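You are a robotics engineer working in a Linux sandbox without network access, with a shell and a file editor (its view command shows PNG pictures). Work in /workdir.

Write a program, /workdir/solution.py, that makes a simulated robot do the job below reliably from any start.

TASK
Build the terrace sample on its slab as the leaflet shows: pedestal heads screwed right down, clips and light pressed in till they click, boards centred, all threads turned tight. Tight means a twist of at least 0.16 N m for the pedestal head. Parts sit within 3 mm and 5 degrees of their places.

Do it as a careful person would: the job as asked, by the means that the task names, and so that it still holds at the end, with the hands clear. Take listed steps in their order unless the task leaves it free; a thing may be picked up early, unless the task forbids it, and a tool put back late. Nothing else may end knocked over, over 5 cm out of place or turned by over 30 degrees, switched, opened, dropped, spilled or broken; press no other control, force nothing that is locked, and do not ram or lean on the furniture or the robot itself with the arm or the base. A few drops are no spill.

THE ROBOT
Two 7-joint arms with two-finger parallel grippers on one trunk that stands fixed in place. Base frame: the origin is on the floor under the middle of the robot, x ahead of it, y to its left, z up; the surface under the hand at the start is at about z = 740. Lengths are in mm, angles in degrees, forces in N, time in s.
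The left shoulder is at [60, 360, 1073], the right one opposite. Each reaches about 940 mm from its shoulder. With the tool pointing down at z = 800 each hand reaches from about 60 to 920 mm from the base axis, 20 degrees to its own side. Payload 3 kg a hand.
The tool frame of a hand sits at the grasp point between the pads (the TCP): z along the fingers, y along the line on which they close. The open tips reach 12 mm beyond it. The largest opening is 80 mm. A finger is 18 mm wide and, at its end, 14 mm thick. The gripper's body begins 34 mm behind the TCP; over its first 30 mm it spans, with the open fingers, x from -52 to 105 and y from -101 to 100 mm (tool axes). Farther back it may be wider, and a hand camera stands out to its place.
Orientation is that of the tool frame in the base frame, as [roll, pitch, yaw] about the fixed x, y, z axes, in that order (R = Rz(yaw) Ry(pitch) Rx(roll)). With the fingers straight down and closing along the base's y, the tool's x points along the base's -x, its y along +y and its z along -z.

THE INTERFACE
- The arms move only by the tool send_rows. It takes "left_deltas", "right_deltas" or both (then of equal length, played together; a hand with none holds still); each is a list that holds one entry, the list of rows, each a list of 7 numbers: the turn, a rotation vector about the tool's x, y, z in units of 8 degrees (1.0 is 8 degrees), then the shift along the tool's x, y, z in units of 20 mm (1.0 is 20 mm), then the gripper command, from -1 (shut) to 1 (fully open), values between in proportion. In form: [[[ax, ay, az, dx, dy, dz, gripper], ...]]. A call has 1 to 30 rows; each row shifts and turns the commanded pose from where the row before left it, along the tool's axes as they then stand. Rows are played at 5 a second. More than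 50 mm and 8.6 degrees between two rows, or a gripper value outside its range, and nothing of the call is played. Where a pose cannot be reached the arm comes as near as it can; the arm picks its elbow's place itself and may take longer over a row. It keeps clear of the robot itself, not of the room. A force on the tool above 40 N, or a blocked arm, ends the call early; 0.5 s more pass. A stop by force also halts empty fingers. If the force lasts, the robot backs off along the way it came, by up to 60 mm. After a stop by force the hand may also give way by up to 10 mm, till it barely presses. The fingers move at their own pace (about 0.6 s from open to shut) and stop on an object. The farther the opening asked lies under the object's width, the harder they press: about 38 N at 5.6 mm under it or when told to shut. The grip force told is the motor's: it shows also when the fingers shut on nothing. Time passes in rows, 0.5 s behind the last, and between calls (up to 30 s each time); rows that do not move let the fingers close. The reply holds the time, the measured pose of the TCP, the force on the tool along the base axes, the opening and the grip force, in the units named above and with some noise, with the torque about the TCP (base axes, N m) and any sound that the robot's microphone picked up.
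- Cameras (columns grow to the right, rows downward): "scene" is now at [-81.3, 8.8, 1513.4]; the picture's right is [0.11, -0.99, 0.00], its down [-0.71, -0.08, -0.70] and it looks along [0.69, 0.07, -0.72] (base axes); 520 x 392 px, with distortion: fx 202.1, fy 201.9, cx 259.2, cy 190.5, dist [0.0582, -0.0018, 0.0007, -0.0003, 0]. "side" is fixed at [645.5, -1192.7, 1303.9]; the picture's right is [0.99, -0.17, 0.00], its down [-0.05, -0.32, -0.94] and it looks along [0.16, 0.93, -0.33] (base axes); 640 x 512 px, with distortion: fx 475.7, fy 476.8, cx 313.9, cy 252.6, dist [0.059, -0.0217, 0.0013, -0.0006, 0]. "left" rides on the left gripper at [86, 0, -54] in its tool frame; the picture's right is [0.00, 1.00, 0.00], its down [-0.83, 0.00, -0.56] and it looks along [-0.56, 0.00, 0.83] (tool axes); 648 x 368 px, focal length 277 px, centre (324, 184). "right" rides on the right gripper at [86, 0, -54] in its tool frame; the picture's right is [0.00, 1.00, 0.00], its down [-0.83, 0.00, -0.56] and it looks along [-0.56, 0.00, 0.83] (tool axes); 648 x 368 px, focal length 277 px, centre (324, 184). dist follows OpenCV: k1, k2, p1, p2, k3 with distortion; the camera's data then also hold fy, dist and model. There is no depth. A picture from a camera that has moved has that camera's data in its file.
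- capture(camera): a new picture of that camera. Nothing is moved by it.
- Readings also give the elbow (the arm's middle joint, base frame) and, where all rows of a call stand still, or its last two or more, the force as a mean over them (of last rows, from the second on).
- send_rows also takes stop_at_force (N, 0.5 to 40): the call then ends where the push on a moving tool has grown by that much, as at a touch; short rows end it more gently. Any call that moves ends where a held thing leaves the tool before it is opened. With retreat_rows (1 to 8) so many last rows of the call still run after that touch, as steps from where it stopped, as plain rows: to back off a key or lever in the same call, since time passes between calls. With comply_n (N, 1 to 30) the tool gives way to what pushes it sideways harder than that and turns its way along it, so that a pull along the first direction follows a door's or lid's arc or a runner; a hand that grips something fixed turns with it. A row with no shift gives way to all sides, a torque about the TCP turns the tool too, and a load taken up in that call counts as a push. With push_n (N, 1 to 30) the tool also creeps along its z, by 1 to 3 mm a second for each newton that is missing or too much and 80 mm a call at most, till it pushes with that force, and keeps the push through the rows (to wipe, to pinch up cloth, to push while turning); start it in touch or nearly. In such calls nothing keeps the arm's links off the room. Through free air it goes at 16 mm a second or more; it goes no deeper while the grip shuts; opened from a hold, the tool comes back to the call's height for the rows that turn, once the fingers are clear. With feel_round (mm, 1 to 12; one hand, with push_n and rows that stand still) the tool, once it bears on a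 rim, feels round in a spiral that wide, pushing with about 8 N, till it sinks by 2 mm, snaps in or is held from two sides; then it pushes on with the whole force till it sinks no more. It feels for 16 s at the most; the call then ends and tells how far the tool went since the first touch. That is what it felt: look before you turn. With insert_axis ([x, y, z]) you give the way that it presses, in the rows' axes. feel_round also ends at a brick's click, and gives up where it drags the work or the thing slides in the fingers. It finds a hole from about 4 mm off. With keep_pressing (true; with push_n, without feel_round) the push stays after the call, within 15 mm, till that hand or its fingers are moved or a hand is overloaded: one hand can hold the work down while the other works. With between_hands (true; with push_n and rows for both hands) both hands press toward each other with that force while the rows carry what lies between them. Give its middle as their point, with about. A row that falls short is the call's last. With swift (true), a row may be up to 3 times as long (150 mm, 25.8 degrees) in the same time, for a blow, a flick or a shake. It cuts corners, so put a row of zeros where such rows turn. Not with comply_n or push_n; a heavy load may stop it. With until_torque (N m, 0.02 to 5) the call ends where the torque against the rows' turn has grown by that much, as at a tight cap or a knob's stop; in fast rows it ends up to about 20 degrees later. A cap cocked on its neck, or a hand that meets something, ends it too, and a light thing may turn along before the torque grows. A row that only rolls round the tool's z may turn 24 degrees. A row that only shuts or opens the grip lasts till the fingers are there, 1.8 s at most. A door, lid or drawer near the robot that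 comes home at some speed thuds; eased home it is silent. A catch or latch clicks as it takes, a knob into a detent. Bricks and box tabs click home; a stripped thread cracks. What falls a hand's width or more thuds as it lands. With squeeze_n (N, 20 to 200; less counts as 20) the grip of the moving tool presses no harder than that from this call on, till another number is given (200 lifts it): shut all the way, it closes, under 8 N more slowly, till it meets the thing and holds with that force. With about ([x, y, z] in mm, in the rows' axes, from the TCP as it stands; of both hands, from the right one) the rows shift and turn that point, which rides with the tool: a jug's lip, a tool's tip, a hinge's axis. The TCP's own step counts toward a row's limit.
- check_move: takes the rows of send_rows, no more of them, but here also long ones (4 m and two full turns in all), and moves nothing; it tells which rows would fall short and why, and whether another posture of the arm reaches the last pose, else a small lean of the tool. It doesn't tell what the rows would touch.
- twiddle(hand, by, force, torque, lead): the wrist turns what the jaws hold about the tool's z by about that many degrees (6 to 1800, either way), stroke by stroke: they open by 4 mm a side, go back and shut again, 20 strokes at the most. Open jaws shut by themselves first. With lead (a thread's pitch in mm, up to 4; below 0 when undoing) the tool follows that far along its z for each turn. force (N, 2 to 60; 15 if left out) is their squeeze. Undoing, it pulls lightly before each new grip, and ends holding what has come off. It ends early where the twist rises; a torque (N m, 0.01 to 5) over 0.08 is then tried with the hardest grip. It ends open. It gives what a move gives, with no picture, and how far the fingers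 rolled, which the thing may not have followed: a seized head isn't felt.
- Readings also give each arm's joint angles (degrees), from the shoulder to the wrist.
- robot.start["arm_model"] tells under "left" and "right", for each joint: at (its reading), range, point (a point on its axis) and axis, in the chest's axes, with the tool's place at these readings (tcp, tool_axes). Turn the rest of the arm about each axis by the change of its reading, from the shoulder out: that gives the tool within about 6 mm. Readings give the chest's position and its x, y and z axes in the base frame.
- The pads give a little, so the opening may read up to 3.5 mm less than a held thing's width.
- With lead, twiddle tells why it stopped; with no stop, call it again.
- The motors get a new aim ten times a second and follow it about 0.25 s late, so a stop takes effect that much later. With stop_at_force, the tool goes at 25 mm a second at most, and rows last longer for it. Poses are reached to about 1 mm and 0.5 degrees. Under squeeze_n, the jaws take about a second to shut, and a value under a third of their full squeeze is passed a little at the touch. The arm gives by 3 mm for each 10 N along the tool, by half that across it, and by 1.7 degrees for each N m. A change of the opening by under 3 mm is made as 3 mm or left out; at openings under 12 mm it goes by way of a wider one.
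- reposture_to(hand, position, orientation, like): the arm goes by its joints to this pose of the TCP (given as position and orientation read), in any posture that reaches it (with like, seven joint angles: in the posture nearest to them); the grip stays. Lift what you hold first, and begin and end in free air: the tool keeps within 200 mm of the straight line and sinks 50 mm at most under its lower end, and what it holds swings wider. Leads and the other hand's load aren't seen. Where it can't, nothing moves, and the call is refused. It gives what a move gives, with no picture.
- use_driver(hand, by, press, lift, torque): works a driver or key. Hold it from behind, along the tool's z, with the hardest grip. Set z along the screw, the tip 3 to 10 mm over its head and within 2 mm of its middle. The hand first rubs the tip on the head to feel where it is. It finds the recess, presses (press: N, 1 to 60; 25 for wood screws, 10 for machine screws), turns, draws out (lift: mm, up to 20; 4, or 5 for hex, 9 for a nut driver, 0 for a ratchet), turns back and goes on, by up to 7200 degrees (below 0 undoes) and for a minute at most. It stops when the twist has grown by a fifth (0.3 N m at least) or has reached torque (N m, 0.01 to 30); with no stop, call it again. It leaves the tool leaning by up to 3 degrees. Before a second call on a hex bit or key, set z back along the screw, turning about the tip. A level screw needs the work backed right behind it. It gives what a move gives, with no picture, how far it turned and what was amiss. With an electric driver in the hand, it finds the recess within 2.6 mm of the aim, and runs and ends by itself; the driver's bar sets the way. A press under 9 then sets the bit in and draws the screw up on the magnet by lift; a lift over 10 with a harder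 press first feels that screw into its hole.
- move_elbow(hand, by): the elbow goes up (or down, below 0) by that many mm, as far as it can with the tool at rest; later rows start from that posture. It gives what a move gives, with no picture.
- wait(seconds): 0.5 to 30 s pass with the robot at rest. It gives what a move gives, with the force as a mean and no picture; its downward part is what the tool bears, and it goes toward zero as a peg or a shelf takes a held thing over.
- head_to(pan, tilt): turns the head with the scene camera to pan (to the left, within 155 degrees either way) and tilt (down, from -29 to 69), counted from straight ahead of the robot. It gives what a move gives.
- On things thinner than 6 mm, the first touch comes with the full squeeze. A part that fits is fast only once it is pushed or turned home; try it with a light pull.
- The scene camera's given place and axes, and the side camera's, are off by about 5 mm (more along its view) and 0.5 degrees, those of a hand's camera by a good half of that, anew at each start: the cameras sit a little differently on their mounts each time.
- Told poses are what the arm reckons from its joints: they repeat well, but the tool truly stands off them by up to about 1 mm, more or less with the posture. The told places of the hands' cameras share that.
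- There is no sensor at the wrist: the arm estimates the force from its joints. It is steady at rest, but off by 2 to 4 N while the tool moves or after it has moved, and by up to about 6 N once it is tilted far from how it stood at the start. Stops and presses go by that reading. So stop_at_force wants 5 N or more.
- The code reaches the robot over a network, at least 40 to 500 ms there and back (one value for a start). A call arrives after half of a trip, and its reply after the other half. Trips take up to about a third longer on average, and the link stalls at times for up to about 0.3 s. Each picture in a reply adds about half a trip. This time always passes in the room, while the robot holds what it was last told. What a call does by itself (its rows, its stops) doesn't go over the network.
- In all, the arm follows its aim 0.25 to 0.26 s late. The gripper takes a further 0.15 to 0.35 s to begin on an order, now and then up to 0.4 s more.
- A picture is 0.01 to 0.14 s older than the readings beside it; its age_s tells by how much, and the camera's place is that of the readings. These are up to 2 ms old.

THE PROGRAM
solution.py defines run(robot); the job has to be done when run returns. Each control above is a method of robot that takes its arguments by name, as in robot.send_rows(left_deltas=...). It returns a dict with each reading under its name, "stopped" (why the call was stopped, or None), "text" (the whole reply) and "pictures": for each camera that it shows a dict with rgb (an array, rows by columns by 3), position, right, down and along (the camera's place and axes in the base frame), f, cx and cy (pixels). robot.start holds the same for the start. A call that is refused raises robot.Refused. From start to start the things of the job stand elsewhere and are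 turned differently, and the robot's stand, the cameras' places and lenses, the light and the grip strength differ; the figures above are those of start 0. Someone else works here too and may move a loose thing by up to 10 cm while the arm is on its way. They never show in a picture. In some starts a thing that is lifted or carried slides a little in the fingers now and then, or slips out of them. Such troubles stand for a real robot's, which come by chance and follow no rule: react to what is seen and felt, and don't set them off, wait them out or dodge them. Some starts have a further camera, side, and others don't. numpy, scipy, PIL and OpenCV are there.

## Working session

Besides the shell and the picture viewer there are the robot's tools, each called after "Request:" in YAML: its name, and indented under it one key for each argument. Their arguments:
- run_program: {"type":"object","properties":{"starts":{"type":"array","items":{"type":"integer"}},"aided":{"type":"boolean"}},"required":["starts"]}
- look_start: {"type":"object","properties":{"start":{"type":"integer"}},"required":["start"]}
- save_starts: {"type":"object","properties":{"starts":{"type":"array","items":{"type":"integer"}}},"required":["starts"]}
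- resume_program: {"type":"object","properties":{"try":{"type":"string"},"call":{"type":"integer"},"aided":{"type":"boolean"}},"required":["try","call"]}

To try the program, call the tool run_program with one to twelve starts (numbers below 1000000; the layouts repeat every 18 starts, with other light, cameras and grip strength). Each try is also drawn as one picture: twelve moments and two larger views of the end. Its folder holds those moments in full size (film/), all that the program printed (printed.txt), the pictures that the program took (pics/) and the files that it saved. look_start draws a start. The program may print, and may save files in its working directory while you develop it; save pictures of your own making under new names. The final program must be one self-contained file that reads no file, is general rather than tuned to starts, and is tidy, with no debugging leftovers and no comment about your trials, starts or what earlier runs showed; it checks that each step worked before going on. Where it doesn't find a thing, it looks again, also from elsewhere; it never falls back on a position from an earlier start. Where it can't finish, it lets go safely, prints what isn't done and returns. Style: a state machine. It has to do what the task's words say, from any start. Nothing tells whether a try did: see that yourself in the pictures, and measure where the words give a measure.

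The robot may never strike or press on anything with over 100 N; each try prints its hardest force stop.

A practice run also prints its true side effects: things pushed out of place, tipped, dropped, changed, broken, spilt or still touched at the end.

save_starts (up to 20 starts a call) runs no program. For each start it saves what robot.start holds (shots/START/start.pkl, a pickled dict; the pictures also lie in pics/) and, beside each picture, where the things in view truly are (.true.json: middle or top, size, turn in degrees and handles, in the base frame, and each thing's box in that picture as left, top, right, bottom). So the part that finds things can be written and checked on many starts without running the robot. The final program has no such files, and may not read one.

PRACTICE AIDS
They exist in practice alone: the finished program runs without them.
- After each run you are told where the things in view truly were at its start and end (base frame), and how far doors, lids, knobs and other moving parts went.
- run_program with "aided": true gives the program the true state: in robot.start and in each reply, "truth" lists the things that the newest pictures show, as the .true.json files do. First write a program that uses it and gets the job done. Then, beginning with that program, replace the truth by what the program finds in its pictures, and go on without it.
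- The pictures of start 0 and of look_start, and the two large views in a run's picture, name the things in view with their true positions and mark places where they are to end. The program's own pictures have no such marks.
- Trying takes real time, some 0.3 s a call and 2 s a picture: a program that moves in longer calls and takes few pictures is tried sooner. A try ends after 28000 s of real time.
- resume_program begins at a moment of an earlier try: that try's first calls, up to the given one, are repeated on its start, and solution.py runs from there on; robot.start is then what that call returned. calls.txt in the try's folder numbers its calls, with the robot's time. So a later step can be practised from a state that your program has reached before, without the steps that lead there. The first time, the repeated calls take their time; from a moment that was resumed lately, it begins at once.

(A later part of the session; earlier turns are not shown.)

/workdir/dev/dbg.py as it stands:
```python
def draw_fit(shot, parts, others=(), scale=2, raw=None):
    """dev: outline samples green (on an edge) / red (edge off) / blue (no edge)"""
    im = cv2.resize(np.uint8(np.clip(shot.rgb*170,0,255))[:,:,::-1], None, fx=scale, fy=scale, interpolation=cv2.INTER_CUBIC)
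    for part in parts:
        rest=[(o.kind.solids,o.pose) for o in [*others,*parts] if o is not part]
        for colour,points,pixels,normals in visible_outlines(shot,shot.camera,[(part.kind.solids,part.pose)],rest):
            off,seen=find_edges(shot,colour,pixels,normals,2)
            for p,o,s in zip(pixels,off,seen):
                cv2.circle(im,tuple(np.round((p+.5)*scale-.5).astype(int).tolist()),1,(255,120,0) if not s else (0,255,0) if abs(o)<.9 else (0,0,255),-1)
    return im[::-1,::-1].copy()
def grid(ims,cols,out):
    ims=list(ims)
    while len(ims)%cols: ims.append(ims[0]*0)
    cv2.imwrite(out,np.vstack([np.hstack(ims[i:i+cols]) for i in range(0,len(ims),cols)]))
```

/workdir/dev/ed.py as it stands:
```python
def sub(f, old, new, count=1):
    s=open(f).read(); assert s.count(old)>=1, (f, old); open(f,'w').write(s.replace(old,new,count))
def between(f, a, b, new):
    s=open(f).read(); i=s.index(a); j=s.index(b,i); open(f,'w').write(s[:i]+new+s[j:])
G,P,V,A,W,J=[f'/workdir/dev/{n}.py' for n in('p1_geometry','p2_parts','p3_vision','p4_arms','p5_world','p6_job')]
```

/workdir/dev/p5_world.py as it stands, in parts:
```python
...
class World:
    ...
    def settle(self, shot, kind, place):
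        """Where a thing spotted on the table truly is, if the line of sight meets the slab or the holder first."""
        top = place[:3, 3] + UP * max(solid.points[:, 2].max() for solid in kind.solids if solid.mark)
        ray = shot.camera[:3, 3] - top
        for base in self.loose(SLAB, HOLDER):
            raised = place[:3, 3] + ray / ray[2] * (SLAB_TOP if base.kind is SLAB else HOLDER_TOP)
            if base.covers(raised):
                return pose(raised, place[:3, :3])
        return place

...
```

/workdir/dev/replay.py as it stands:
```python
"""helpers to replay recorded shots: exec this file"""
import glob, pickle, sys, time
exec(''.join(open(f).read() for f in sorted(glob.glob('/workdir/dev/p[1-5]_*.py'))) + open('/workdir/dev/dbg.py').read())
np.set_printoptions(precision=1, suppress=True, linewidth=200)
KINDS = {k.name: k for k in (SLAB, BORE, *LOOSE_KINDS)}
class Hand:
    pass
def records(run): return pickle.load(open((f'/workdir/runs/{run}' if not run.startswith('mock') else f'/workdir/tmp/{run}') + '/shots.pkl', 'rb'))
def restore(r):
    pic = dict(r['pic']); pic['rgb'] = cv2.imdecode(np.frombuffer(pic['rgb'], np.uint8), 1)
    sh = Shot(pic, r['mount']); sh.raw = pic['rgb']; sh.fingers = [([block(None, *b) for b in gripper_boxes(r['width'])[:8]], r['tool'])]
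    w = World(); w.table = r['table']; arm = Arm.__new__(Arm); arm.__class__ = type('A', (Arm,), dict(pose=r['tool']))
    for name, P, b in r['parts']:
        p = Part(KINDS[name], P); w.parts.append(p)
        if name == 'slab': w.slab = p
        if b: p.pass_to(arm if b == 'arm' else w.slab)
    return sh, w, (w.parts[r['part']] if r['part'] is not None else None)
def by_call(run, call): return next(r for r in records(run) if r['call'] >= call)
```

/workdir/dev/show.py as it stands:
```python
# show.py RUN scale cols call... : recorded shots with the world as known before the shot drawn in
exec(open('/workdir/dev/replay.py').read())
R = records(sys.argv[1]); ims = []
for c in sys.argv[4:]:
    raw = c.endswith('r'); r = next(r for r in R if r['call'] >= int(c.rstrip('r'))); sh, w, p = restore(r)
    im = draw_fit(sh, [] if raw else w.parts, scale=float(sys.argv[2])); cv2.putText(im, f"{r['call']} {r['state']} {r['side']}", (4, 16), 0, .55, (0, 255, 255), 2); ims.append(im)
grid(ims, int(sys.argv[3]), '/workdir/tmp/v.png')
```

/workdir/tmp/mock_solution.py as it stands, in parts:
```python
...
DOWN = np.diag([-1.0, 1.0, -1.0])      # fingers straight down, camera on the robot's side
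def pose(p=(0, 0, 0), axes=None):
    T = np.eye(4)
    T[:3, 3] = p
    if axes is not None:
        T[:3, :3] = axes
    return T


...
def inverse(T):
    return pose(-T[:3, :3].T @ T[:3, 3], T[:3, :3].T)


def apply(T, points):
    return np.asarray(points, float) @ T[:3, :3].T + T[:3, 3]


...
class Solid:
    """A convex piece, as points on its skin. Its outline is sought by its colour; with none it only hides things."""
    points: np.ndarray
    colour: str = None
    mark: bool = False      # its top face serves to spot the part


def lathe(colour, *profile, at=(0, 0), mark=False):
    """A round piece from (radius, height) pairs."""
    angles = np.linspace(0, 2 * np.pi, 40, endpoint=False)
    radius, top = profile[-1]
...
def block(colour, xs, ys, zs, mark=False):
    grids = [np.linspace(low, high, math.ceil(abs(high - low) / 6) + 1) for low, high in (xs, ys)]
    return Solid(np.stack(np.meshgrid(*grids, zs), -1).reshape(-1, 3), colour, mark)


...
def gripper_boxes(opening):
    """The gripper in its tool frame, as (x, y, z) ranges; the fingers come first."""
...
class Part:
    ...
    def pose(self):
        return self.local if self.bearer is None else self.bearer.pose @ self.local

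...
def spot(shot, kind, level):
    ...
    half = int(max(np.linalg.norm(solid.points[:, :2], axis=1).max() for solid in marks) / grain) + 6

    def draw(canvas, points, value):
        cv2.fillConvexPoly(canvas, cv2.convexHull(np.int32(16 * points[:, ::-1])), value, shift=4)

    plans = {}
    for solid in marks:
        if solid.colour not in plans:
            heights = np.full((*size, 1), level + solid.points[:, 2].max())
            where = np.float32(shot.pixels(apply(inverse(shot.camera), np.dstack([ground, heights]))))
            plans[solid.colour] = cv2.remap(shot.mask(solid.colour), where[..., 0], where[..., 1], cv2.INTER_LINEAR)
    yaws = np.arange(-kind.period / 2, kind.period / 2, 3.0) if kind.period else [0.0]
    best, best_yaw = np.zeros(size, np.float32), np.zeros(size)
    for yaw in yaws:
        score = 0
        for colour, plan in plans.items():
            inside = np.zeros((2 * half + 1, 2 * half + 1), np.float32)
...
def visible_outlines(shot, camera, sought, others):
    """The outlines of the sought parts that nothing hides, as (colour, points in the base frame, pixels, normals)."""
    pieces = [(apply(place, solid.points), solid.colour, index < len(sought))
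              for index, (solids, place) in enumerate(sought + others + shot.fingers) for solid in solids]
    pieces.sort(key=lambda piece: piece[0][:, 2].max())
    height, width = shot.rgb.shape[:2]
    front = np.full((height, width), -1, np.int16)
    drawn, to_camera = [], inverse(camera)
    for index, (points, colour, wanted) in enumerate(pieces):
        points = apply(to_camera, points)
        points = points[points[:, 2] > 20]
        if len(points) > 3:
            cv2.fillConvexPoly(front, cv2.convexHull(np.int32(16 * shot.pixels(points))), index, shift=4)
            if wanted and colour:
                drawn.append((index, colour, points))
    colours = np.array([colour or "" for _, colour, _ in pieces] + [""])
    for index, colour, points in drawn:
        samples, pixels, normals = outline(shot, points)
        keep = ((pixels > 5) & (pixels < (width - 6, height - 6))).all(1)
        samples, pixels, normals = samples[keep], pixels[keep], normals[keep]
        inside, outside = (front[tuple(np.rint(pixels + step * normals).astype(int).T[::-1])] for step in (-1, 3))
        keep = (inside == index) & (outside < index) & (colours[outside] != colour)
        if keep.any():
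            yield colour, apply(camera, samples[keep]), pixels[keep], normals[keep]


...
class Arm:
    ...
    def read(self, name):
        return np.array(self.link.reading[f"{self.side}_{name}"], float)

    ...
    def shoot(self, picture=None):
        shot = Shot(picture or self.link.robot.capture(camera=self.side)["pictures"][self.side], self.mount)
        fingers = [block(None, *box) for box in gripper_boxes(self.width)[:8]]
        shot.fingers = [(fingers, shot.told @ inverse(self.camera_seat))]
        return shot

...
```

View /workdir/tmp/v.png

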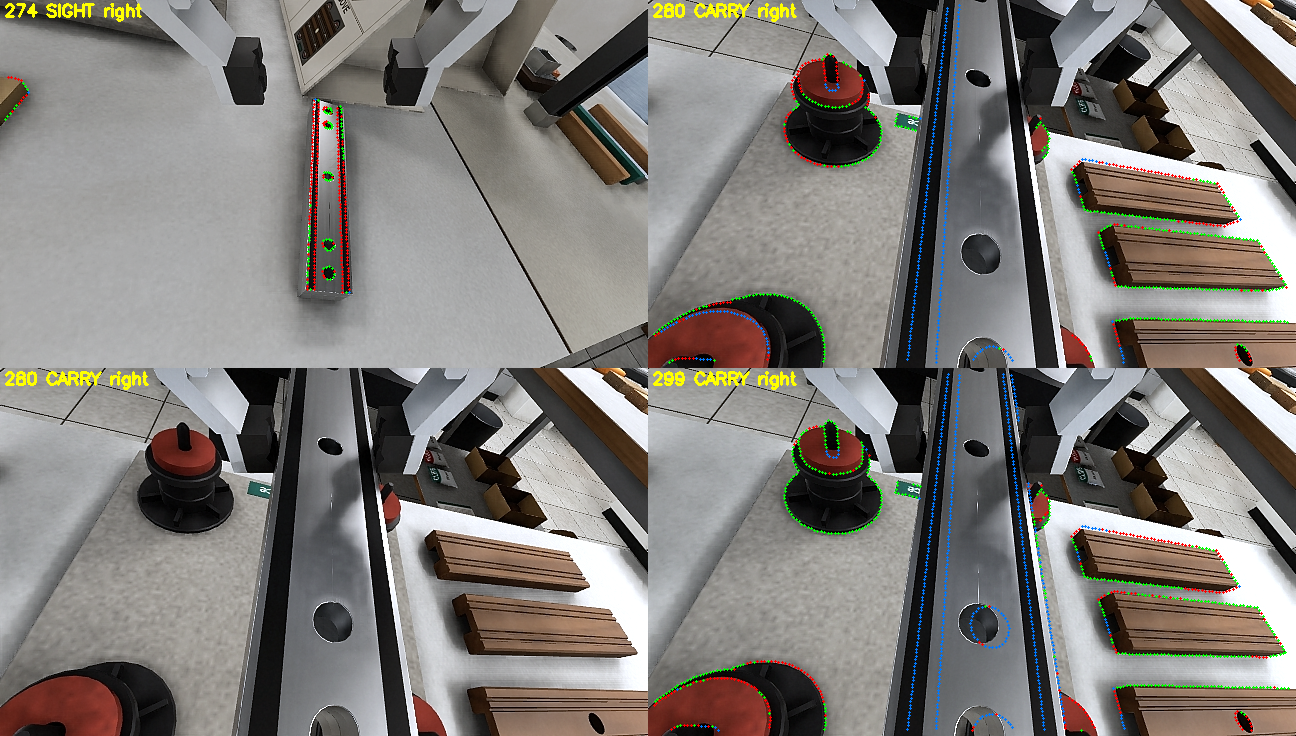

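```bash
cd /workdir && f(){ sed -E 's/ cpu[0-9.]+//; s/\| slab.*//; s/Hold\(tips=//; s/  +/ /g' ; }; grep -n "" runs/011_start2/log.txt | sed -n '30,72p' | f | cut -c1-190; echo; grep -n "" runs/011_start13/log.txt | sed -n '36,100p' | grep -v "GRASP>\|SIGHT>" | f | cut -c1-190
```

```text
30:[161] t329 LOWER>RELEASE off [ 0.3 -0.3 11. ] F[-1.4 -0.8 0.2]
31:[165] t379 SCREW>CHECK
32:[191] t384 CHECK>CHOOSE head [583.7 -17.8 777.6] err [ 0.7 -0.8 0.1] tilt 0.0/0 
33:[193] t384 CHOOSE>SIGHT seat4 right pad [ 812.3 -383.5 739.8] 1.5, roll=0, pitch=-20, cost=20) turn 15 cost 27 
34:[193] t390 SIGHT>GRASP pad [ 812.1 -383.8 739.7] err [ 0.1 -0.8 -0.3] tilt 0.0/0
35:[195] t397 GRASP>CARRY w39.1
36:[200] t402 CARRY>LOWER pad [756.3 146.7 876. ] err [ 0.4 -0.3 0. ] tilt 0.4/0 inhand [ 2.8 -0.4 16.5] [ 0.4 20.5 -0.1] 
37:[202] t408 LOWER>RELEASE off [-0.4 0.2 -0.4] F[-1. -1.7 4. ]
38:[208] t412 CHECK>CHOOSE pad [755.9 146. 803.2] err [-0.1 0. 0.2] tilt 0.0/0 
39:[210] t412 CHOOSE>SIGHT seat5 right pad [ 660.4 -375.8 739.8] 1.5, roll=0, pitch=0, cost=0) turn 15 cost 0 
40:[210] t417 SIGHT>GRASP pad [ 660.7 -376. 739.8] err [-0.3 -1. -0.2] tilt 0.0/0
41:[212] t423 GRASP>CARRY w38.2
42:[216] t426 CARRY>LOWER pad [761.7 -13. 873. ] err [ 0.7 0. -1. ] tilt 0.2/0 inhand [-0.2 -0.5 15.3] [-0.2 -0.2 0.5] 
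43:[218] t432 LOWER>RELEASE off [ 0.1 0.3 -1. ] F[ 0.8 -0.4 2.1]
44:CHECK: the pad doesn't sit in its place
45:[223] t439 CHECK>RECOVER pad [756.8 -14. 805.8] err [-2.2 0. 2.8] tilt 0.0/0 
46:[227] t441 RECOVER>CHOOSE
47:[228] t441 CHOOSE>SIGHT seat5 right pad [756.8 -14. 805.8] 1.5, roll=0, pitch=0, cost=0) turn 0 cost 0 
48:[228] t444 SIGHT>GRASP pad [757.7 -16.1 805.7] err [-1.3 -2.1 2.7] tilt 0.0/0
49:[230] t450 GRASP>CARRY w37.9
50:[234] t452 CARRY>LOWER pad [760.3 -13.2 872.3] err [-1.6 -1.1 1.3] tilt 1.4/0 inhand [ 0.1 -0.1 14.4] [-0. 1.3 -0.2] 
51:[236] t462 LOWER>RELEASE off [-1.2 -1.4 0.6] F[-2.4 -1.6 4.8]
52:[244] t467 CHECK>CHOOSE pad [759.3 -14.3 803. ] err [ 0.3 -0.3 0. ] tilt 0.0/0 
53:[246] t467 CHOOSE>SIGHT seat6 right pad [ 706. -294.4 739.8] 1.5, roll=0, pitch=0, cost=0) turn 30 cost 0 
54:[246] t470 SIGHT>GRASP pad [ 706.4 -294.6 739.8] err [ 0.4 -0.6 -0.2] tilt 0.0/0
55:[248] t477 GRASP>CARRY w37.9
56:[252] t481 CARRY>LOWER pad [580. 141.4 872.3] err [ 1. 0.4 -0.7] tilt 0.4/0 inhand [-0.9 -0.4 14.3] [ 0.1 -0.1 -0.1] 
57:[254] t487 LOWER>RELEASE off [-0.5 0.1 -0.1] F[ 0.8 -0.5 1. ]
58:CHECK: the pad doesn't sit in its place
59:[259] t494 CHECK>RECOVER pad [577.2 142.1 805.7] err [-2.8 -0.9 2.7] tilt 0.0/0 
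60:[263] t496 RECOVER>CHOOSE
61:[264] t496 CHOOSE>SIGHT seat6 left pad [577.2 142.1 805.7] 1.5, roll=0, pitch=0, cost=0) turn 255 cost 0 
62:[264] t503 SIGHT>GRASP pad [578.2 144.1 805.6] err [-1.8 1.1 2.6] tilt 0.0/0
63:[267] t509 GRASP>CARRY w38.2
64:[271] t511 CARRY>LOWER pad [579.2 143.1 871.7] err [-0.7 1.1 0.7] tilt 1.3/0 inhand [-0.1 0.3 15.2] [-0.1 1.3 -0. ] 
65:[273] t521 LOWER>RELEASE off [-1.9 1.7 1. ] F[-0.2 0.2 1.4]
66:[281] t525 CHECK>CHOOSE pad [580. 143. 803.3] err [ 1. -0. 0.3] tilt 0.0/0 
67:[283] t525 CHOOSE>SIGHT seat7 right pad [ 777.6 -295. 739.5] 1.5, roll=0, pitch=0, cost=0) turn 30 cost 0 
68:[283] t532 SIGHT>GRASP pad [ 777.5 -295. 739.6] err [ 0.5 -1. -0.4] tilt 0.0/0
69:[286] t538 GRASP>CARRY w38.2
70: ! 291 ['heard: thud', 'stopped in row 8 (right hand): the held thing left the tool; the commanded pose is now the measured one']
71:CARRY: the pad left the fingers
72:[290] t541 CARRY>RECOVER

36:[199] t439 CARRY>LOWER pad [747.8 152.5 875.3] err [ 1.8 -0.5 -0.7] tilt 0.2/0 inhand [ 2.7 -0.3 16.5] [-0.3 20.3 -0.1] 
37:[201] t445 LOWER>RELEASE off [ 0.3 0.2 -0.6] F[-1.4 -0.4 1. ]
38:[206] t450 CHECK>CHOOSE pad [747.4 152.2 803.3] err [ 1.4 -0.8 0.3] tilt 0.0/0 
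39:[208] t450 CHOOSE>SIGHT seat5 right pad [ 775.3 -285.4 739.8] 1.5, roll=0, pitch=0, cost=0) turn 30 cost 0 
42:[214] t466 CARRY>LOWER pad [758.3 -6.6 875. ] err [ 1.3 -0.6 -1. ] tilt 0.1/0 inhand [-1.3 -0.2 16.8] [-0.2 0.4 -0.2] 
43:[216] t472 LOWER>RELEASE off [-0. 0.1 -0.1] F[-0.8 0.1 1.7]
44:CHECK: the pad doesn't sit in its place
45:[221] t480 CHECK>RECOVER pad [755.4 -7.2 805.5] err [-0.6 -0.2 2.5] tilt 0.0/0 
46:[225] t482 RECOVER>CHOOSE
47:[226] t482 CHOOSE>SIGHT seat5 right pad [755.4 -7.2 805.5] 1.5, roll=0, pitch=0, cost=0) turn 0 cost 0 
50:[232] t494 CARRY>LOWER pad [758.1 -8.4 871.5] err [ 0.2 -2.3 0.5] tilt 1.6/0 inhand [-0.9 -0. 15.1] [ 0. 1.4 -0.2] 
51:[234] t505 LOWER>RELEASE off [-1.5 -1.3 0.5] F[-2.1 -0.8 6.2]
52:[242] t513 CHECK>CHOOSE pad [758. -8.4 802.4] err [ 2. -1.4 -0.6] tilt 0.0/0 
53:[246] t513 CHOOSE>SIGHT seat6 right pad [ 712.9 -292.7 739.8] 1.5, roll=0, pitch=0, cost=0) turn 30 cost 0 
56:[252] t528 CARRY>LOWER pad [572.3 140. 871.9] err [ 1.3 0. -1.1] tilt 0.2/0 inhand [-1. -0. 15.5] [ 0.1 0.2 -0.2] 
57:[254] t534 LOWER>RELEASE off [ 0.5 -0.1 -0.6] F[-1.5 -1.6 4.1]
58:[259] t539 CHECK>CHOOSE pad [571.7 140.2 804.1] err [ 0.7 -0.8 1.1] tilt 0.0/0 
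59:[261] t539 CHOOSE>SIGHT seat7 right pad [ 777.5 -356.4 739.5] 1.5, roll=0, pitch=0, cost=0) turn 15 cost 0 
62:[267] t555 CARRY>LOWER pad [582. -18.9 874.1] err [ 2. 0.1 -0.9] tilt 0.3/0 inhand [-0.9 -0.4 15. ] [ 0.2 -0.2 0.1] 
63:[269] t562 LOWER>RELEASE off [ 0.1 0.8 -0.9] F[-1.1 -2.2 5.8]
64:CHECK: the pad doesn't sit in its place
65:[274] t570 CHECK>RECOVER pad [579.6 -18.4 805.5] err [-1.4 -0.4 2.5] tilt 0.0/0 
66:[278] t572 RECOVER>CHOOSE
67:[279] t572 CHOOSE>SIGHT seat7 left pad [579.6 -18.4 805.5] 1.5, roll=0, pitch=0, cost=0) turn 255 cost 0 
70:[286] t588 CARRY>LOWER pad [581.1 -19.7 872.4] err [-0.8 1.2 0.4] tilt 1.9/0 inhand [-0.5 -0.2 16. ] [-0.1 1.9 -0.1] 
71:[288] t599 LOWER>RELEASE off [-1.7 1.5 1. ] F[ 1.4 -0.9 -0.3]
72:CHECK: the pad doesn't sit in its place
73:[296] t607 CHECK>RECOVER pad [578.7 -18.6 804.7] err [-2.3 -0.6 1.7] tilt 0.0/0 
74:[300] t609 RECOVER>CHOOSE
75:[301] t609 CHOOSE>SIGHT seat7 left pad [578.7 -18.6 804.7] 1.5, roll=0, pitch=0, cost=0) turn 0 cost 0 
78:[307] t621 CARRY>LOWER pad [581.3 -18.2 871.2] err [-0.6 0.8 0.2] tilt 1.5/0 inhand [-1.3 -0.2 14.1] [0.2 1.3 0. ] 
79:[309] t632 LOWER>RELEASE off [-0.6 1.4 1. ] F[-0.6 -2.2 5.9]
80:[317] t637 CHECK>CHOOSE pad [580.8 -18. 803.7] err [-0.2 -0. 0.7] tilt 0.0/0 
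81:[319] t637 CHOOSE>SIGHT seat8 right joist [ 876.6 -268.6 739.6] 3, roll=14, pitch=0, cost=14) turn 0 cost 20 
84:[326] t657 CARRY>LOWER joist [663.7 67.9 881.5] err [0.7 0.9 0.5] dyaw -0.3 tilt 0.2/5 inhand [-0.1 -2.4 25. ] [14. 0.1 -0. ] 
85:LOWER: the joist doesn't go into its place
86:[328] t684 LOWER>RECOVER off [ 0.3 -2.8 32.2] F[ -1.9 -2.9 -16.7]
87:[344] t686 RECOVER>CARRY
88: ! 346 ['stopped in row 4 (right hand): the held thing left the tool; the commanded pose is now the measured one']
89:CARRY: the joist left the fingers
90:[345] t687 CARRY>RECOVER
91:[346] t687 RECOVER>CHOOSE
92:[346] t687 CHOOSE>SIGHT seat8 left joist [878.3 375. 739.7] 3, roll=14, pitch=0, cost=14) turn 0 cost 41 
95:[353] t718 CARRY>LOWER joist [573.9 108.5 961.8] err [0.2 1.1 0.4] dyaw 0.4 tilt 13.9/11 inhand [-0.4 -2.4 24.7] [14. 0.1 -0.1] 
96:LOWER: the joist doesn't go into its place
97:[357] t740 LOWER>RECOVER off [-1. -1.5 38.5] F[ 2.4 -1.1 -2.6]
98:[374] t742 RECOVER>CARRY
99:[375] t743 CARRY>LOWER joist [664. 231.5 881. ] err [-0. 0.5 0.1] dyaw 0.3 tilt 0.3/14 inhand [-0.4 -2.4 24.7] [14. 0.1 -0.1] 
100:LOWER: the joist doesn't go into its place
```

```bash
cd /workdir && f(){ sed -E 's/ cpu[0-9.]+//; s/\| slab.*//; s/Hold\(tips=//; s/  +/ /g' ; }; grep -n "" runs/011_start2/log.txt | sed -n '72,86p' | f | cut -c1-190; grep -A3 "^  290 " runs/011_start2/log2.txt | cut -c1-200; echo; grep -n "" runs/011_start3/log.txt | sed -n '58,220p' | grep -v "GRASP>CARRY\|RECOVER>\|CHOOSE>SIGHT.*clip" | f | cut -c1-175
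```

```text
72:[290] t541 CARRY>RECOVER
73:[291] t544 RECOVER>CHOOSE
74:[293] t544 CHOOSE>SEARCH
75:[293] t546 SEARCH>CHOOSE 
76:[295] t546 CHOOSE>SIGHT seat7 right pad [ 709.3 -198. 739.8] 1.5, roll=0, pitch=0, cost=0) turn 30 cost 0 
77:[295] t550 SIGHT>GRASP pad [ 710. -197.3 739.8] err [-0. -0.3 -0.2] tilt 0.0/0
78:[297] t556 GRASP>CARRY w39.4
79:[301] t559 CARRY>LOWER pad [583.7 -16.8 872.5] err [ 0.7 0.2 -0.5] tilt 0.2/0 inhand [-0.5 -0.7 13.3] [ 0.1 -0.1 0. ] 
80:[303] t565 LOWER>RELEASE off [ 0.2 -0. -0.7] F[-1.2 -1.8 0.9]
81:[308] t569 CHECK>CHOOSE pad [583.5 -17.6 803.6] err [ 0.5 -0.6 0.6] tilt 0.0/0 
82:[310] t569 CHOOSE>SIGHT seat8 right joist [ 854.4 -225.6 739.9] 3, roll=-14, pitch=0, cost=14) turn 0 cost 21 
83:[310] t573 SIGHT>GRASP joist [ 854.9 -225.6 739.9] err [-0.1 -0.6 -0.1] dyaw 0.3 tilt 0.0/0
84:[312] t580 GRASP>CARRY w36.7
85:[316] t585 CARRY>LOWER joist [669.6 64.6 881.5] err [-0.3 0.5 1.5] dyaw 0.4 tilt 0.4/9 inhand [ 0.2 2.4 25.2] [-13.9 -0. -0.2] 
86:LOWER: the joist doesn't go into its place
  290 GRASP t538.5 r n4 [777.0, -295.9, 774.2] [-180.0, -0.1, -150.2] F[-0.7, -1.1, -1.1] Tz-0.2 w38.2 
CARRY
  291 CARRY t540.6 r n14 [686.0, -164.6, 878.3] [-179.6, 0.1, -135.8] F[-0.9, -0.9, -0.2] Tz-0.02 w14.2 ['heard: thud', 'stopped in row 8 (right hand): the held thing left the tool; the commanded pose
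RECOVER

58:[260] t491 CHOOSE>SIGHT seat6 right pad [ 706.2 -364.6 740.7] 1.5, roll=0, pitch=0, cost=0) turn 15 cost 0 
59:[260] t495 SIGHT>GRASP pad [ 705.9 -364.9 740.6] err [-0.1 1.1 0.6] tilt 0.0/0
61:[266] t504 CARRY>LOWER pad [597.6 146.3 873.3] err [-0.4 1.3 0.3] tilt 0.7/0 inhand [-0.8 0.2 14.4] [ 0. 0.3 -0.1] 
62:[268] t510 LOWER>RELEASE off [-0.1 0.2 -0. ] F[-1.1 -1.6 -0.5]
63:[273] t514 CHECK>CHOOSE pad [597.3 145. 804.4] err [-0.7 -0. 1.4] tilt 0.0/0 
64:[275] t514 CHOOSE>SIGHT seat7 right pad [ 789.9 -295.7 740.2] 1.5, roll=0, pitch=0, cost=0) turn 30 cost 0 
65:[275] t519 SIGHT>GRASP pad [ 790.2 -295.9 740.2] err [0.2 1.1 0.2] tilt 0.0/0
67:[281] t528 CARRY>LOWER pad [589.7 -14.2 874.4] err [ 0.7 1.8 -0.6] tilt 0.5/0 inhand [-1. 0.2 14.7] [ 0.1 0.2 -0. ] 
68:[283] t534 LOWER>RELEASE off [ 0.4 0. -0.9] F[-0.3 0.4 2.7]
69:[288] t538 CHECK>CHOOSE pad [590.8 -14.5 804.2] err [-0.2 1.5 1.2] tilt 0.0/0 
70:[290] t538 CHOOSE>SIGHT seat8 left joist [868.3 398.2 740.6] 3, roll=14, pitch=0, cost=14) turn 0 cost 18 
71:[290] t546 SIGHT>GRASP joist [868.2 397.4 740.6] err [ 0.2 -0.6 0.6] dyaw -0.0 tilt 0.0/0
73:[297] t557 CARRY>LOWER joist [687.4 222.4 882.2] err [0.5 1.4 1.2] dyaw -0.2 tilt 0.2/4 inhand [-0.4 -2.4 25.3] [13.8 -0.1 0.2] 
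74:[299] t563 LOWER>RELEASE off [-0.1 0.6 0.9] F[-3.8 0.9 6.3]
75:[304] t568 CHECK>CHOOSE joist [685.5 140.1 812.4] err [-0.5 -0.9 1.4] dyaw 0.5 tilt 0.0/0 
76:[306] t568 CHOOSE>SIGHT seat9 right joist [ 893. -236.2 740.7] 3, roll=-19, pitch=0, cost=19) turn 180 cost 27 
77:[306] t575 SIGHT>GRASP joist [ 893.2 -236.3 740.7] err [0.2 0.7 0.7] dyaw -0.1 tilt 0.0/0
79:[313] t588 CARRY>LOWER joist [673.9 -99.3 883.3] err [-1.1 -1.3 1.3] dyaw -0.2 tilt 0.1/2 inhand [-0.5 3.2 27.4] [-18.8 -0.2 -0.1] 
80:LOWER: the joist doesn't go into its place
81:[315] t613 LOWER>RECOVER off [-0.2 -1.2 39. ] F[ 1.7 -0.3 -4.4]
83:[333] t616 CARRY>LOWER joist [675.5 -98.3 881.8] err [-0.5 -0.3 2.8] dyaw 0.3 tilt 0.0/12 inhand [-0.5 3.2 27.4] [-18.8 -0.2 -0.1] 
84:LOWER: the joist doesn't go into its place
85:[335] t638 LOWER>RECOVER off [-0.2 -1. 39.6] F[-0.5 -1.6 -3.6]
87:[352] t645 CARRY>LOWER joist [ 816.2 -250.1 810.2] err [ 1.2 -0.1 3.2] dyaw -0.1 tilt 0.1/12 inhand [-0.5 3.2 27.4] [-18.8 -0.2 -0.1] 
88:LOWER: the joist doesn't go into its place
89:[354] t671 LOWER>RECOVER off [ 1.4 0.9 39.5] F[-0.8 -0.8 -3.2]
91:[371] t675 CARRY>LOWER joist [ 814.2 -252.2 809.4] err [ 1.2 -0.3 3.5] dyaw 0.4 tilt 0.2/12 inhand [-0.5 3.2 27.4] [-18.8 -0.2 -0.1] 
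92:LOWER: the joist doesn't go into its place
93:[373] t701 LOWER>RECOVER off [ 0.7 -0.6 38.9] F[-0.8 -2.1 -4.7]
95:[390] t705 CARRY>LOWER joist [ 814.6 -251.6 810.7] err [0.6 0.4 2.7] dyaw -0.2 tilt 0.1/12 inhand [-0.5 3.2 27.4] [-18.8 -0.2 -0.1] 
96: ! 408 ['stopped in row 8 (right hand): the held thing left the tool; the commanded pose is now the measured one']
97:LOWER: the joist left the fingers
98:[392] t731 LOWER>RECOVER off [2.9 0.4 7.8] F[-0.7 -1.5 -0.3]
100:[409] t733 CHOOSE>SEARCH
101:[409] t735 SEARCH>CHOOSE 
102:[411] t735 CHOOSE>DRAG
103:DRAG: the joist isn't where it was
104:[411] t755 DRAG>RECOVER 
106:[419] t755 CHOOSE>SIGHT seat9 right joist [ 880.1 -237. 740.6] 3, roll=-14, pitch=0, cost=14) turn 180 cost 22 
107:[419] t758 SIGHT>GRASP joist [ 880.1 -237.2 740.6] err [0.1 0.8 0.6] dyaw -0.0 tilt 0.0/0
109:[425] t771 CARRY>LOWER joist [675.7 -97.4 882.1] err [-0.3 -0.5 1.2] dyaw 0.5 tilt 0.1/5 inhand [-0.3 2.4 25. ] [-13.9 -0.2 -0.1] 
110:[427] t777 LOWER>RELEASE off [ 0.4 -0.5 1.6] F[-0.4 -1.1 0.8]
111:[432] t781 CHECK>CHOOSE joist [678.4 -18.7 812.5] err [-1.6 1.3 1.6] dyaw 0.4 tilt 0.0/0 
113:[434] t791 SIGHT>GRASP clip [ 623.3 -173.3 752.5] err [47.3 -5.3 0.5] tilt 0.0/0
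115:[441] t800 CARRY>LOWER clip [751.9 138.7 906.9] err [175.9 306.6 154.9] tilt 0.5/0 inhand [-0.3 -0.1 14.6] [-0.2 0.7 0.1] 
116:[443] t809 LOWER>PRESS off [-0.6 1. 1. ] F[ 0.8 -0.9 3.7]
117:[449] t813 PRESS>RELEASE off [-0.6 0.9 -0.1] F[-3.2 -2.7 4.8]
118:[456] t816 CHECK>CHOOSE clip [751.4 137.8 836.4] err [175.4 305.8 84.4] tilt 0.0/0 
120:[458] t820 SIGHT>GRASP clip [ 575.7 -168.8 752.6] err [-0.3 -0.8 0.6] tilt 0.0/0
122:[464] t830 CARRY>LOWER clip [685.7 140.8 906. ] err [-0.2 -0.2 0. ] tilt 0.6/0 inhand [ 0.8 -0.1 14.1] [-0.1 0.4 -0. ] 
123:[466] t838 LOWER>PRESS off [-1.2 1. 1.4] F[ 0.4 -0.8 2. ]
124:[472] t841 PRESS>RELEASE off [-0.6 0.5 0. ] F[-0.6 -0.7 5. ]
125:[478] t845 CHECK>CHOOSE clip [685.3 141.1 836.5] err [0.3 0.1 1.5] tilt 0.0/0 
127:[480] t851 SIGHT>GRASP clip [ 614.8 -267.7 752.5] err [ 43.8 -51.7 0.5] tilt 0.0/0
129:[487] t860 CARRY>LOWER clip [618.9 144.5 907.7] err [-66.2 3.5 72.7] tilt 0.3/0 inhand [ 0.6 0.3 13.6] [ 0.1 0.5 -0.1] 
130:[489] t865 LOWER>PRESS off [0.6 0.7 0.6] F[-0.8 -2.6 3.5]
131:[492] t869 PRESS>RELEASE off [ 0.2 0.4 -0.5] F[-0.6 -3. -1.7]
132:[499] t872 CHECK>CHOOSE clip [618.5 144.4 837. ] err [-66.5 3.4 2. ] tilt 0.0/0 
134:[501] t877 SIGHT>GRASP clip [ 567. -263.2 752.5] err [ -4. -47.2 0.5] tilt 0.0/0
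136:[507] t886 CARRY>LOWER clip [744.2 -20.3 908.3] err [ 59.2 -161.2 73.3] tilt 0.3/0 inhand [ 1. 0.1 13.6] [ 0. 0.6 -0.1] 
137:[509] t890 LOWER>PRESS off [0.4 0.7 0.8] F[ 1. -1.5 1. ]
138:[512] t896 PRESS>RELEASE off [ 0.4 0.8 -0.8] F[-2. -3.2 3.5]
139:[521] t900 CHECK>CHOOSE clip [744.9 -21.8 836.6] err [ 59.9 -162.8 1.6] tilt 0.0/0 
141:[523] t904 SIGHT>GRASP clip [ 619.4 -219.7 752.3] err [48.4 -3.7 0.3] tilt 0.0/0
143:[529] t912 CARRY>LOWER clip [678.1 -18. 906.8] err [ -6.9 -159. 71.8] tilt 0.4/0 inhand [ 1. 0.3 12.2] [-0.1 0.3 -0. ] 
144:[531] t917 LOWER>PRESS off [0.3 0.3 0.9] F[-1.3 -1.5 0. ]
145:[534] t922 PRESS>RELEASE off [ 0.1 0.4 -0.5] F[-0.3 -3.2 2.4]
146:[542] t926 CHECK>CHOOSE clip [678.8 -18.9 836.4] err [ -6.2 -159.9 1.4] tilt 0.0/0 
148:[544] t929 SIGHT>GRASP clip [ 571.7 -215.4 752.4] err [0.7 0.6 0.4] tilt 0.0/0
150:[550] t938 CARRY>LOWER clip [613.1 -15.3 905.1] err [-0.9 0.7 1.1] tilt 0.1/0 inhand [ 1.3 0.3 13.6] [-0.1 0.6 -0.1] 
151:[552] t942 LOWER>PRESS off [0.2 0.2 1.5] F[-0.1 -1.4 0.9]
152:[555] t946 PRESS>RELEASE off [0.1 0.1 0.1] F[-4.6 -3.4 3.3]
153:[562] t953 CHECK>PUSH clip [611.3 -14.7 839.5] err [-2.7 1.3 4.5] tilt 0.0/0 
154:[566] t969 PUSH>CHECK
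155:[579] t973 CHECK>CHOOSE clip [613.2 -15.1 836.1] err [-0.8 0.9 1.1] tilt 0.0/0 
156:[583] t973 CHOOSE>SIGHT seat16 left board [578.1 337. 740.6] 8, roll=0.0, pitch=0.0, cost=0.0) turn 180 cost 5 
157:[583] t981 SIGHT>GRASP board [577.3 336.8 740.4] err [ 0.3 -0.2 0.9] dyaw -0.1 tilt 0.0/0
159:[590] t991 CARRY>LOWER board [666.4 61.5 903.1] err [-0.6 -0.6 -1.4] dyaw 0.3 tilt 0.3/0 inhand [ 0.1 -0.2 21. ] [-0.1 -0. -0.1] 
160:[592] t1001 LOWER>RELEASE off [-0.2 1.6 -2.5] F[-0.8 -0.2 3.4]
161:[601] t1014 CHECK>CHOOSE board [748. 57.2 835.1] err [ 0. -0.8 -0.4] dyaw -0.2 tilt 0.0/0 
162:[609] t1014 CHOOSE>SIGHT seat17 left board [666. 411.2 740.4] 8, roll=0.0, pitch=0.0, cost=0.0) turn 0 cost 5 
163:[609] t1018 SIGHT>GRASP board [666.8 410.6 740.2] err [-0.2 -0.4 0.7] dyaw -0.3 tilt 0.0/0
165:[616] t1029 CARRY>LOWER board [534.6 68.6 905.9] err [-0.5 -1.4 7.4] dyaw 0.3 tilt 0.4/1 inhand [-0.5 -0.1 20.2] [ 0.2 -0.1 -0.2] 
166:LOWER: the board doesn't go into its place
167:[618] t1051 LOWER>RECOVER off [-2.8 1.2 31.4] F[ 0.5 -0.1 -0.8]
169:[635] t1054 CARRY>LOWER board [536.6 67.4 905.7] err [-0.3 -0.6 7.2] dyaw -0.1 tilt 0.4/0 inhand [-0.5 -0.1 20.2] [ 0.2 -0.1 -0.2] 
170:LOWER: the board doesn't go into its place
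171:[637] t1076 LOWER>RECOVER off [-2.4 -0.4 32.1] F[-0.8 0.3 -1. ]
173:[654] t1081 CARRY>LOWER board [587.3 411.4 809.1] err [ 0.3 -0.6 7.6] dyaw -0.3 tilt 0.1/0 inhand [-0.5 -0.1 20.2] [ 0.2 -0.1 -0.2] 
174:LOWER: the board doesn't go into its place
175:[656] t1103 LOWER>RECOVER off [-0.8 0.8 32. ] F[-1.3 -0.9 0.5]
177:[673] t1107 CARRY>LOWER board [586. 410.8 810.1] err [ 0. -1.2 7.6] dyaw -0.3 tilt 0.1/0 inhand [-0.5 -0.1 20.2] [ 0.2 -0.1 -0.2] 
178: ! 686 ['stopped in row 2 (left hand): the held thing left the tool; the commanded pose is now the measured one']
179:LOWER: the left arm was stopped: stopped in row 2 (left hand): the held thing left the tool; the commanded pose is now the measured one
180:[675] t1123 LOWER>RECOVER off [ 2.3 -0.4 19.2] F[-1.4 -0.4 0.2]
181:RECOVER: the board left the fingers
184:[688] t1126 CHOOSE>SEARCH
185:[688] t1140 SEARCH>CHOOSE 
186:[694] t1140 CHOOSE>SIGHT seat17 left board [670.1 411.2 740.5] 8, roll=0.0, pitch=0.0, cost=0.0) turn 0 cost 5 
187:[694] t1143 SIGHT>GRASP board [669.5 411.3 740.3] err [ 0.5 -0.7 0.8] dyaw 0.3 tilt 0.0/0
189:[700] t1154 CARRY>LOWER board [536.5 67.3 905. ] err [-0.5 0.2 -1.5] dyaw -0.4 tilt 0.2/0 inhand [ 0.1 -0.3 22.9] [-0.3 0.2 0.2] 
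190:[702] t1163 LOWER>RELEASE off [ 0.1 1.2 -2.4] F[-1.6 -0.7 1.8]
191:[710] t1167 CHECK>CHOOSE board [616.2 65.1 835.7] err [-0.8 0.1 0.2] dyaw 0.3 tilt 0.0/0 
192:[712] t1167 CHOOSE>SIGHT seat18 left drilled board [765.2 376.6 740.1] 13, roll=0.0, pitch=0.0, cost=3) turn 0 cost 17 
193:[712] t1170 SIGHT>GRASP drilled board [765.5 376.6 739.9] err [ 0.5 -0.4 0.5] dyaw -0.2 tilt 0.0/0
194:GRASP: a finger met something beside the drilled board
195:[714] t1174 GRASP>RECOVER w63.6
197:[717] t1175 CHOOSE>SIGHT seat18 left drilled board [765.5 376.6 739.9] 13, roll=0.0, pitch=0.0, cost=3) turn 0 cost 47 
198:SIGHT: the drilled board isn't where it was
199:[717] t1177 SIGHT>RECOVER drilled board [765.5 376.6 739.9] err [-66.5 3.6 0.5] dyaw -3.2 tilt 0.0/0
201:[719] t1177 CHOOSE>SIGHT seat18 left drilled board [831.3 372.5 740.5] 13, roll=0.0, pitch=0.0, cost=3) turn 0 cost 17 
202:[719] t1180 SIGHT>GRASP drilled board [831.5 372.4 740.3] err [-0.5 -0.6 0.8] dyaw 0.1 tilt 0.0/0
204:[725] t1190 CARRY>LOWER drilled board [603.3 64. 905.1] err [-0.7 -1.1 -1.4] dyaw 0.3 tilt 0.3/0 inhand [ 0.5 -0.3 27. ] [-0.5 0.1 0.3] 
205:[727] t1195 LOWER>RELEASE off [-0.4 -0.5 7.5] F[-2.7 -2.4 -0.7]
206:[732] t1199 CHECK>CHOOSE drilled board [681.3 60.6 834.8] err [-0.7 -0.4 -0.7] dyaw 0.3 tilt 0.0/0 
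207:[734] t1199 CHOOSE>SIGHT seat19 right light [ 585.9 -319.9 752.5] 1.5, roll=0, pitch=0, cost=0) turn 30 cost 0 
208:[734] t1205 SIGHT>GRASP light [ 586.4 -318.5 752.4] (no truth)
210:[741] t1214 CARRY>LOWER light [681.5 61.8 926.1] (no truth) inhand [-0.4 0.1 13.6] [ 0.1 1.3 -0.2] 
211:[743] t1219 LOWER>PRESS off [0.5 0.8 3.3] F[ 0.4 -1.3 0.4]
212:[746] t1224 PRESS>RELEASE off [0.3 0.6 1.8] F[1.3 0. 0.1]
213:[754] t1228 CHECK>CHOOSE light [681.7 63.1 856. ] (no truth) 
214:[756] t1228 CHOOSE>CENTRE
215:[756] t1245 CENTRE>RETURN_SLAB 
216:[765] t1245 RETURN_SLAB>PARK
217:[765] t1248 PARK>DONE
```

View /workdir/runs/011_start3/film.png

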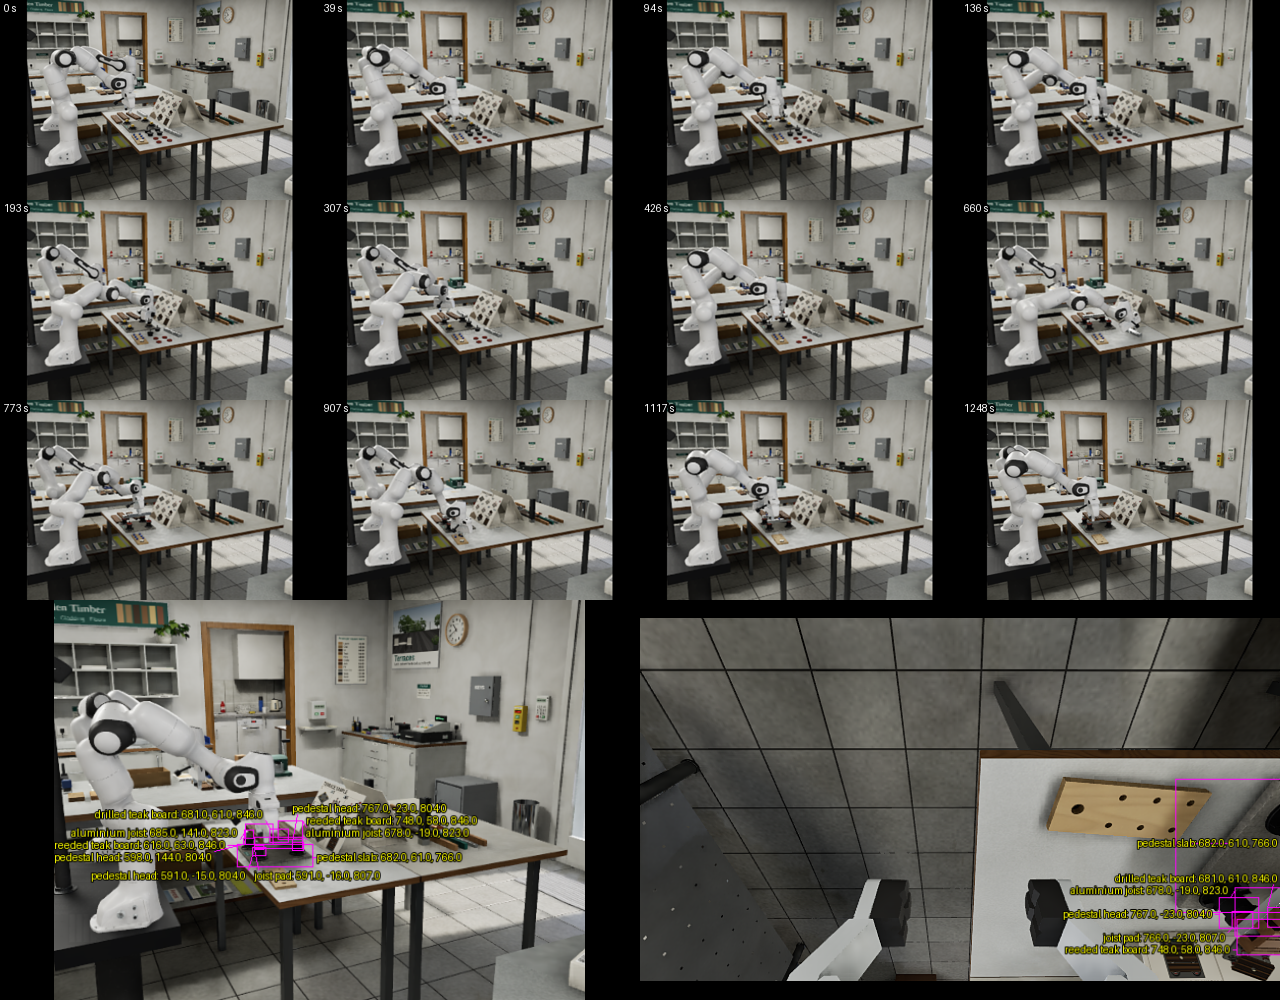

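```bash
cd /workdir && cat runs/011_start3/printed.txt | tail -5 | cut -c1-300; ls runs/011_start3; grep -E "^  (61[0-9]|62[0-2]) " runs/011_start3/log2.txt | cut -c1-150
```

```text
LOWER: the board doesn't go into its place
LOWER: the board doesn't go into its place
LOWER: the left arm was stopped: stopped in row 2 (left hand): the held thing left the tool; the commanded pose is now t
RECOVER: the board left the fingers
GRASP: a finger met something bes
calls.txt
film
film.png
log.txt
log2.txt
pics
printed.txt
saves.pkl
shots.pkl
solution.py
  610 SIGHT t1017.6 l n11 [666.3, 470.6, 910.0] [-179.6, 0.1, 90.0] F[-1.0, -2.0, 1.1] Tz-0.09 w63.2 
  612 GRASP t1019.9 l n7 [666.5, 408.9, 781.3] [-179.6, 0.1, 90.0] F[0.1, -0.2, 1.8] Tz0.01 w63.2 
  613 GRASP t1020.9 l n2 [667.4, 410.8, 783.4] [180.0, 0.3, 89.5] F[-0.2, -1.4, 1.8] Tz-0.18 w63.2 
  614 GRASP t1022.5 l n5 [666.2, 410.7, 760.3] [180.0, 0.3, 89.5] F[-1.0, -1.5, 2.0] Tz0.0 w63.2 
  615 GRASP t1023.6 l n1 [666.2, 411.0, 760.4] [179.8, -0.1, 89.5] F[0.1, -1.3, 1.8] Tz-0.04 w57.7 
  616 GRASP t1025.0 l n4 [666.7, 410.7, 780.2] [179.8, -0.1, 89.5] F[-0.9, -2.3, -1.5] Tz-0.29 w57.7 
  617 CARRY t1028.6 l n15 [534.5, 69.1, 926.1] [179.6, 0.2, 87.1] F[0.1, -0.7, -0.1] Tz-0.15 w57.3 
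  619 LOWER t1030.2 l n3 [615.5, 64.7, 903.3] [179.6, 0.1, 87.0] F[-0.9, -1.4, 1.3] Tz-0.16 w57.3 
  620 LOWER t1031.4 l n3 [615.6, 65.3, 876.4] [179.6, 0.1, 87.0] F[-0.3, -0.9, 1.0] Tz-0.06 w57.3 
  621 LOWER t1033.4 l n8 [616.2, 63.9, 863.0] [179.6, 0.0, 87.0] F[-0.6, -0.9, 2.0] Tz0.07 w57.3 ['stopped in row 7 (left hand): the force on the tool
  622 LOWER t1034.6 l n3 [614.9, 64.8, 888.2] [179.6, 0.1, 87.0] F[-0.1, -1.1, -1.1] Tz-0.09 w57.3 
```

```bash
cd /workdir && python3 - <<'E'
exec(open('/workdir/dev/ed.py').read())
sub(V,'''    pieces = [(apply(place, solid.points), solid.colour, index < len(sought))
              for index, (solids, place) in enumerate(sought + others + shot.fingers) for solid in solids]
    pieces.sort(key=lambda piece: piece[0][:, 2].max())
''','''    pieces = []
    for index, (solids, place) in enumerate(sought + others + shot.fingers):
        eye = apply(inverse(place), camera[:3, 3])[2]
        pieces += [(place[2, 3] + abs(eye) - abs(eye - solid.top), apply(place, solid.points), solid.colour,
                    index < len(sought)) for solid in solids]
    pieces = [piece[1:] for piece in sorted(pieces, key=lambda piece: piece[0])]
''')
sub(P,'''    mark: bool = False      # its top face serves to spot the part
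''','''    mark: bool = False      # its top face serves to spot the part

    @cached_property
    def top(self):
        return self.points[:, 2].max()
''')
sub(V,'level + solid.points[:, 2].max())','level + solid.top)')
sub(W,'max(solid.points[:, 2].max() for solid in kind.solids if solid.mark)','max(solid.top for solid in kind.solids if solid.mark)')
sub(A,'''        fingers = [block(None, *box) for box in gripper_boxes(self.width)[:8]]
        shot.fingers = [(fingers, shot.told @ inverse(self.camera_seat))]
''','''        fingers = [block(None, xs, ys, -zs) for xs, ys, zs in gripper_boxes(self.width)[:8]]
        shot.fingers = [(fingers, shot.told @ inverse(self.camera_seat) @ pose(axes=DOWN))]
''')
sub('dev/replay.py',"sh.fingers = [([block(None, *b) for b in gripper_boxes(r['width'])[:8]], r['tool'])]","sh.fingers = [([block(None, b[0], b[1], -b[2]) for b in gripper_boxes(r['width'])[:8]], r['tool'] @ pose(axes=DOWN))]")
E
python3 dev/show.py 011_start3 1.0 2 591 617 298 442 742 282
```

```text
(no output)
```

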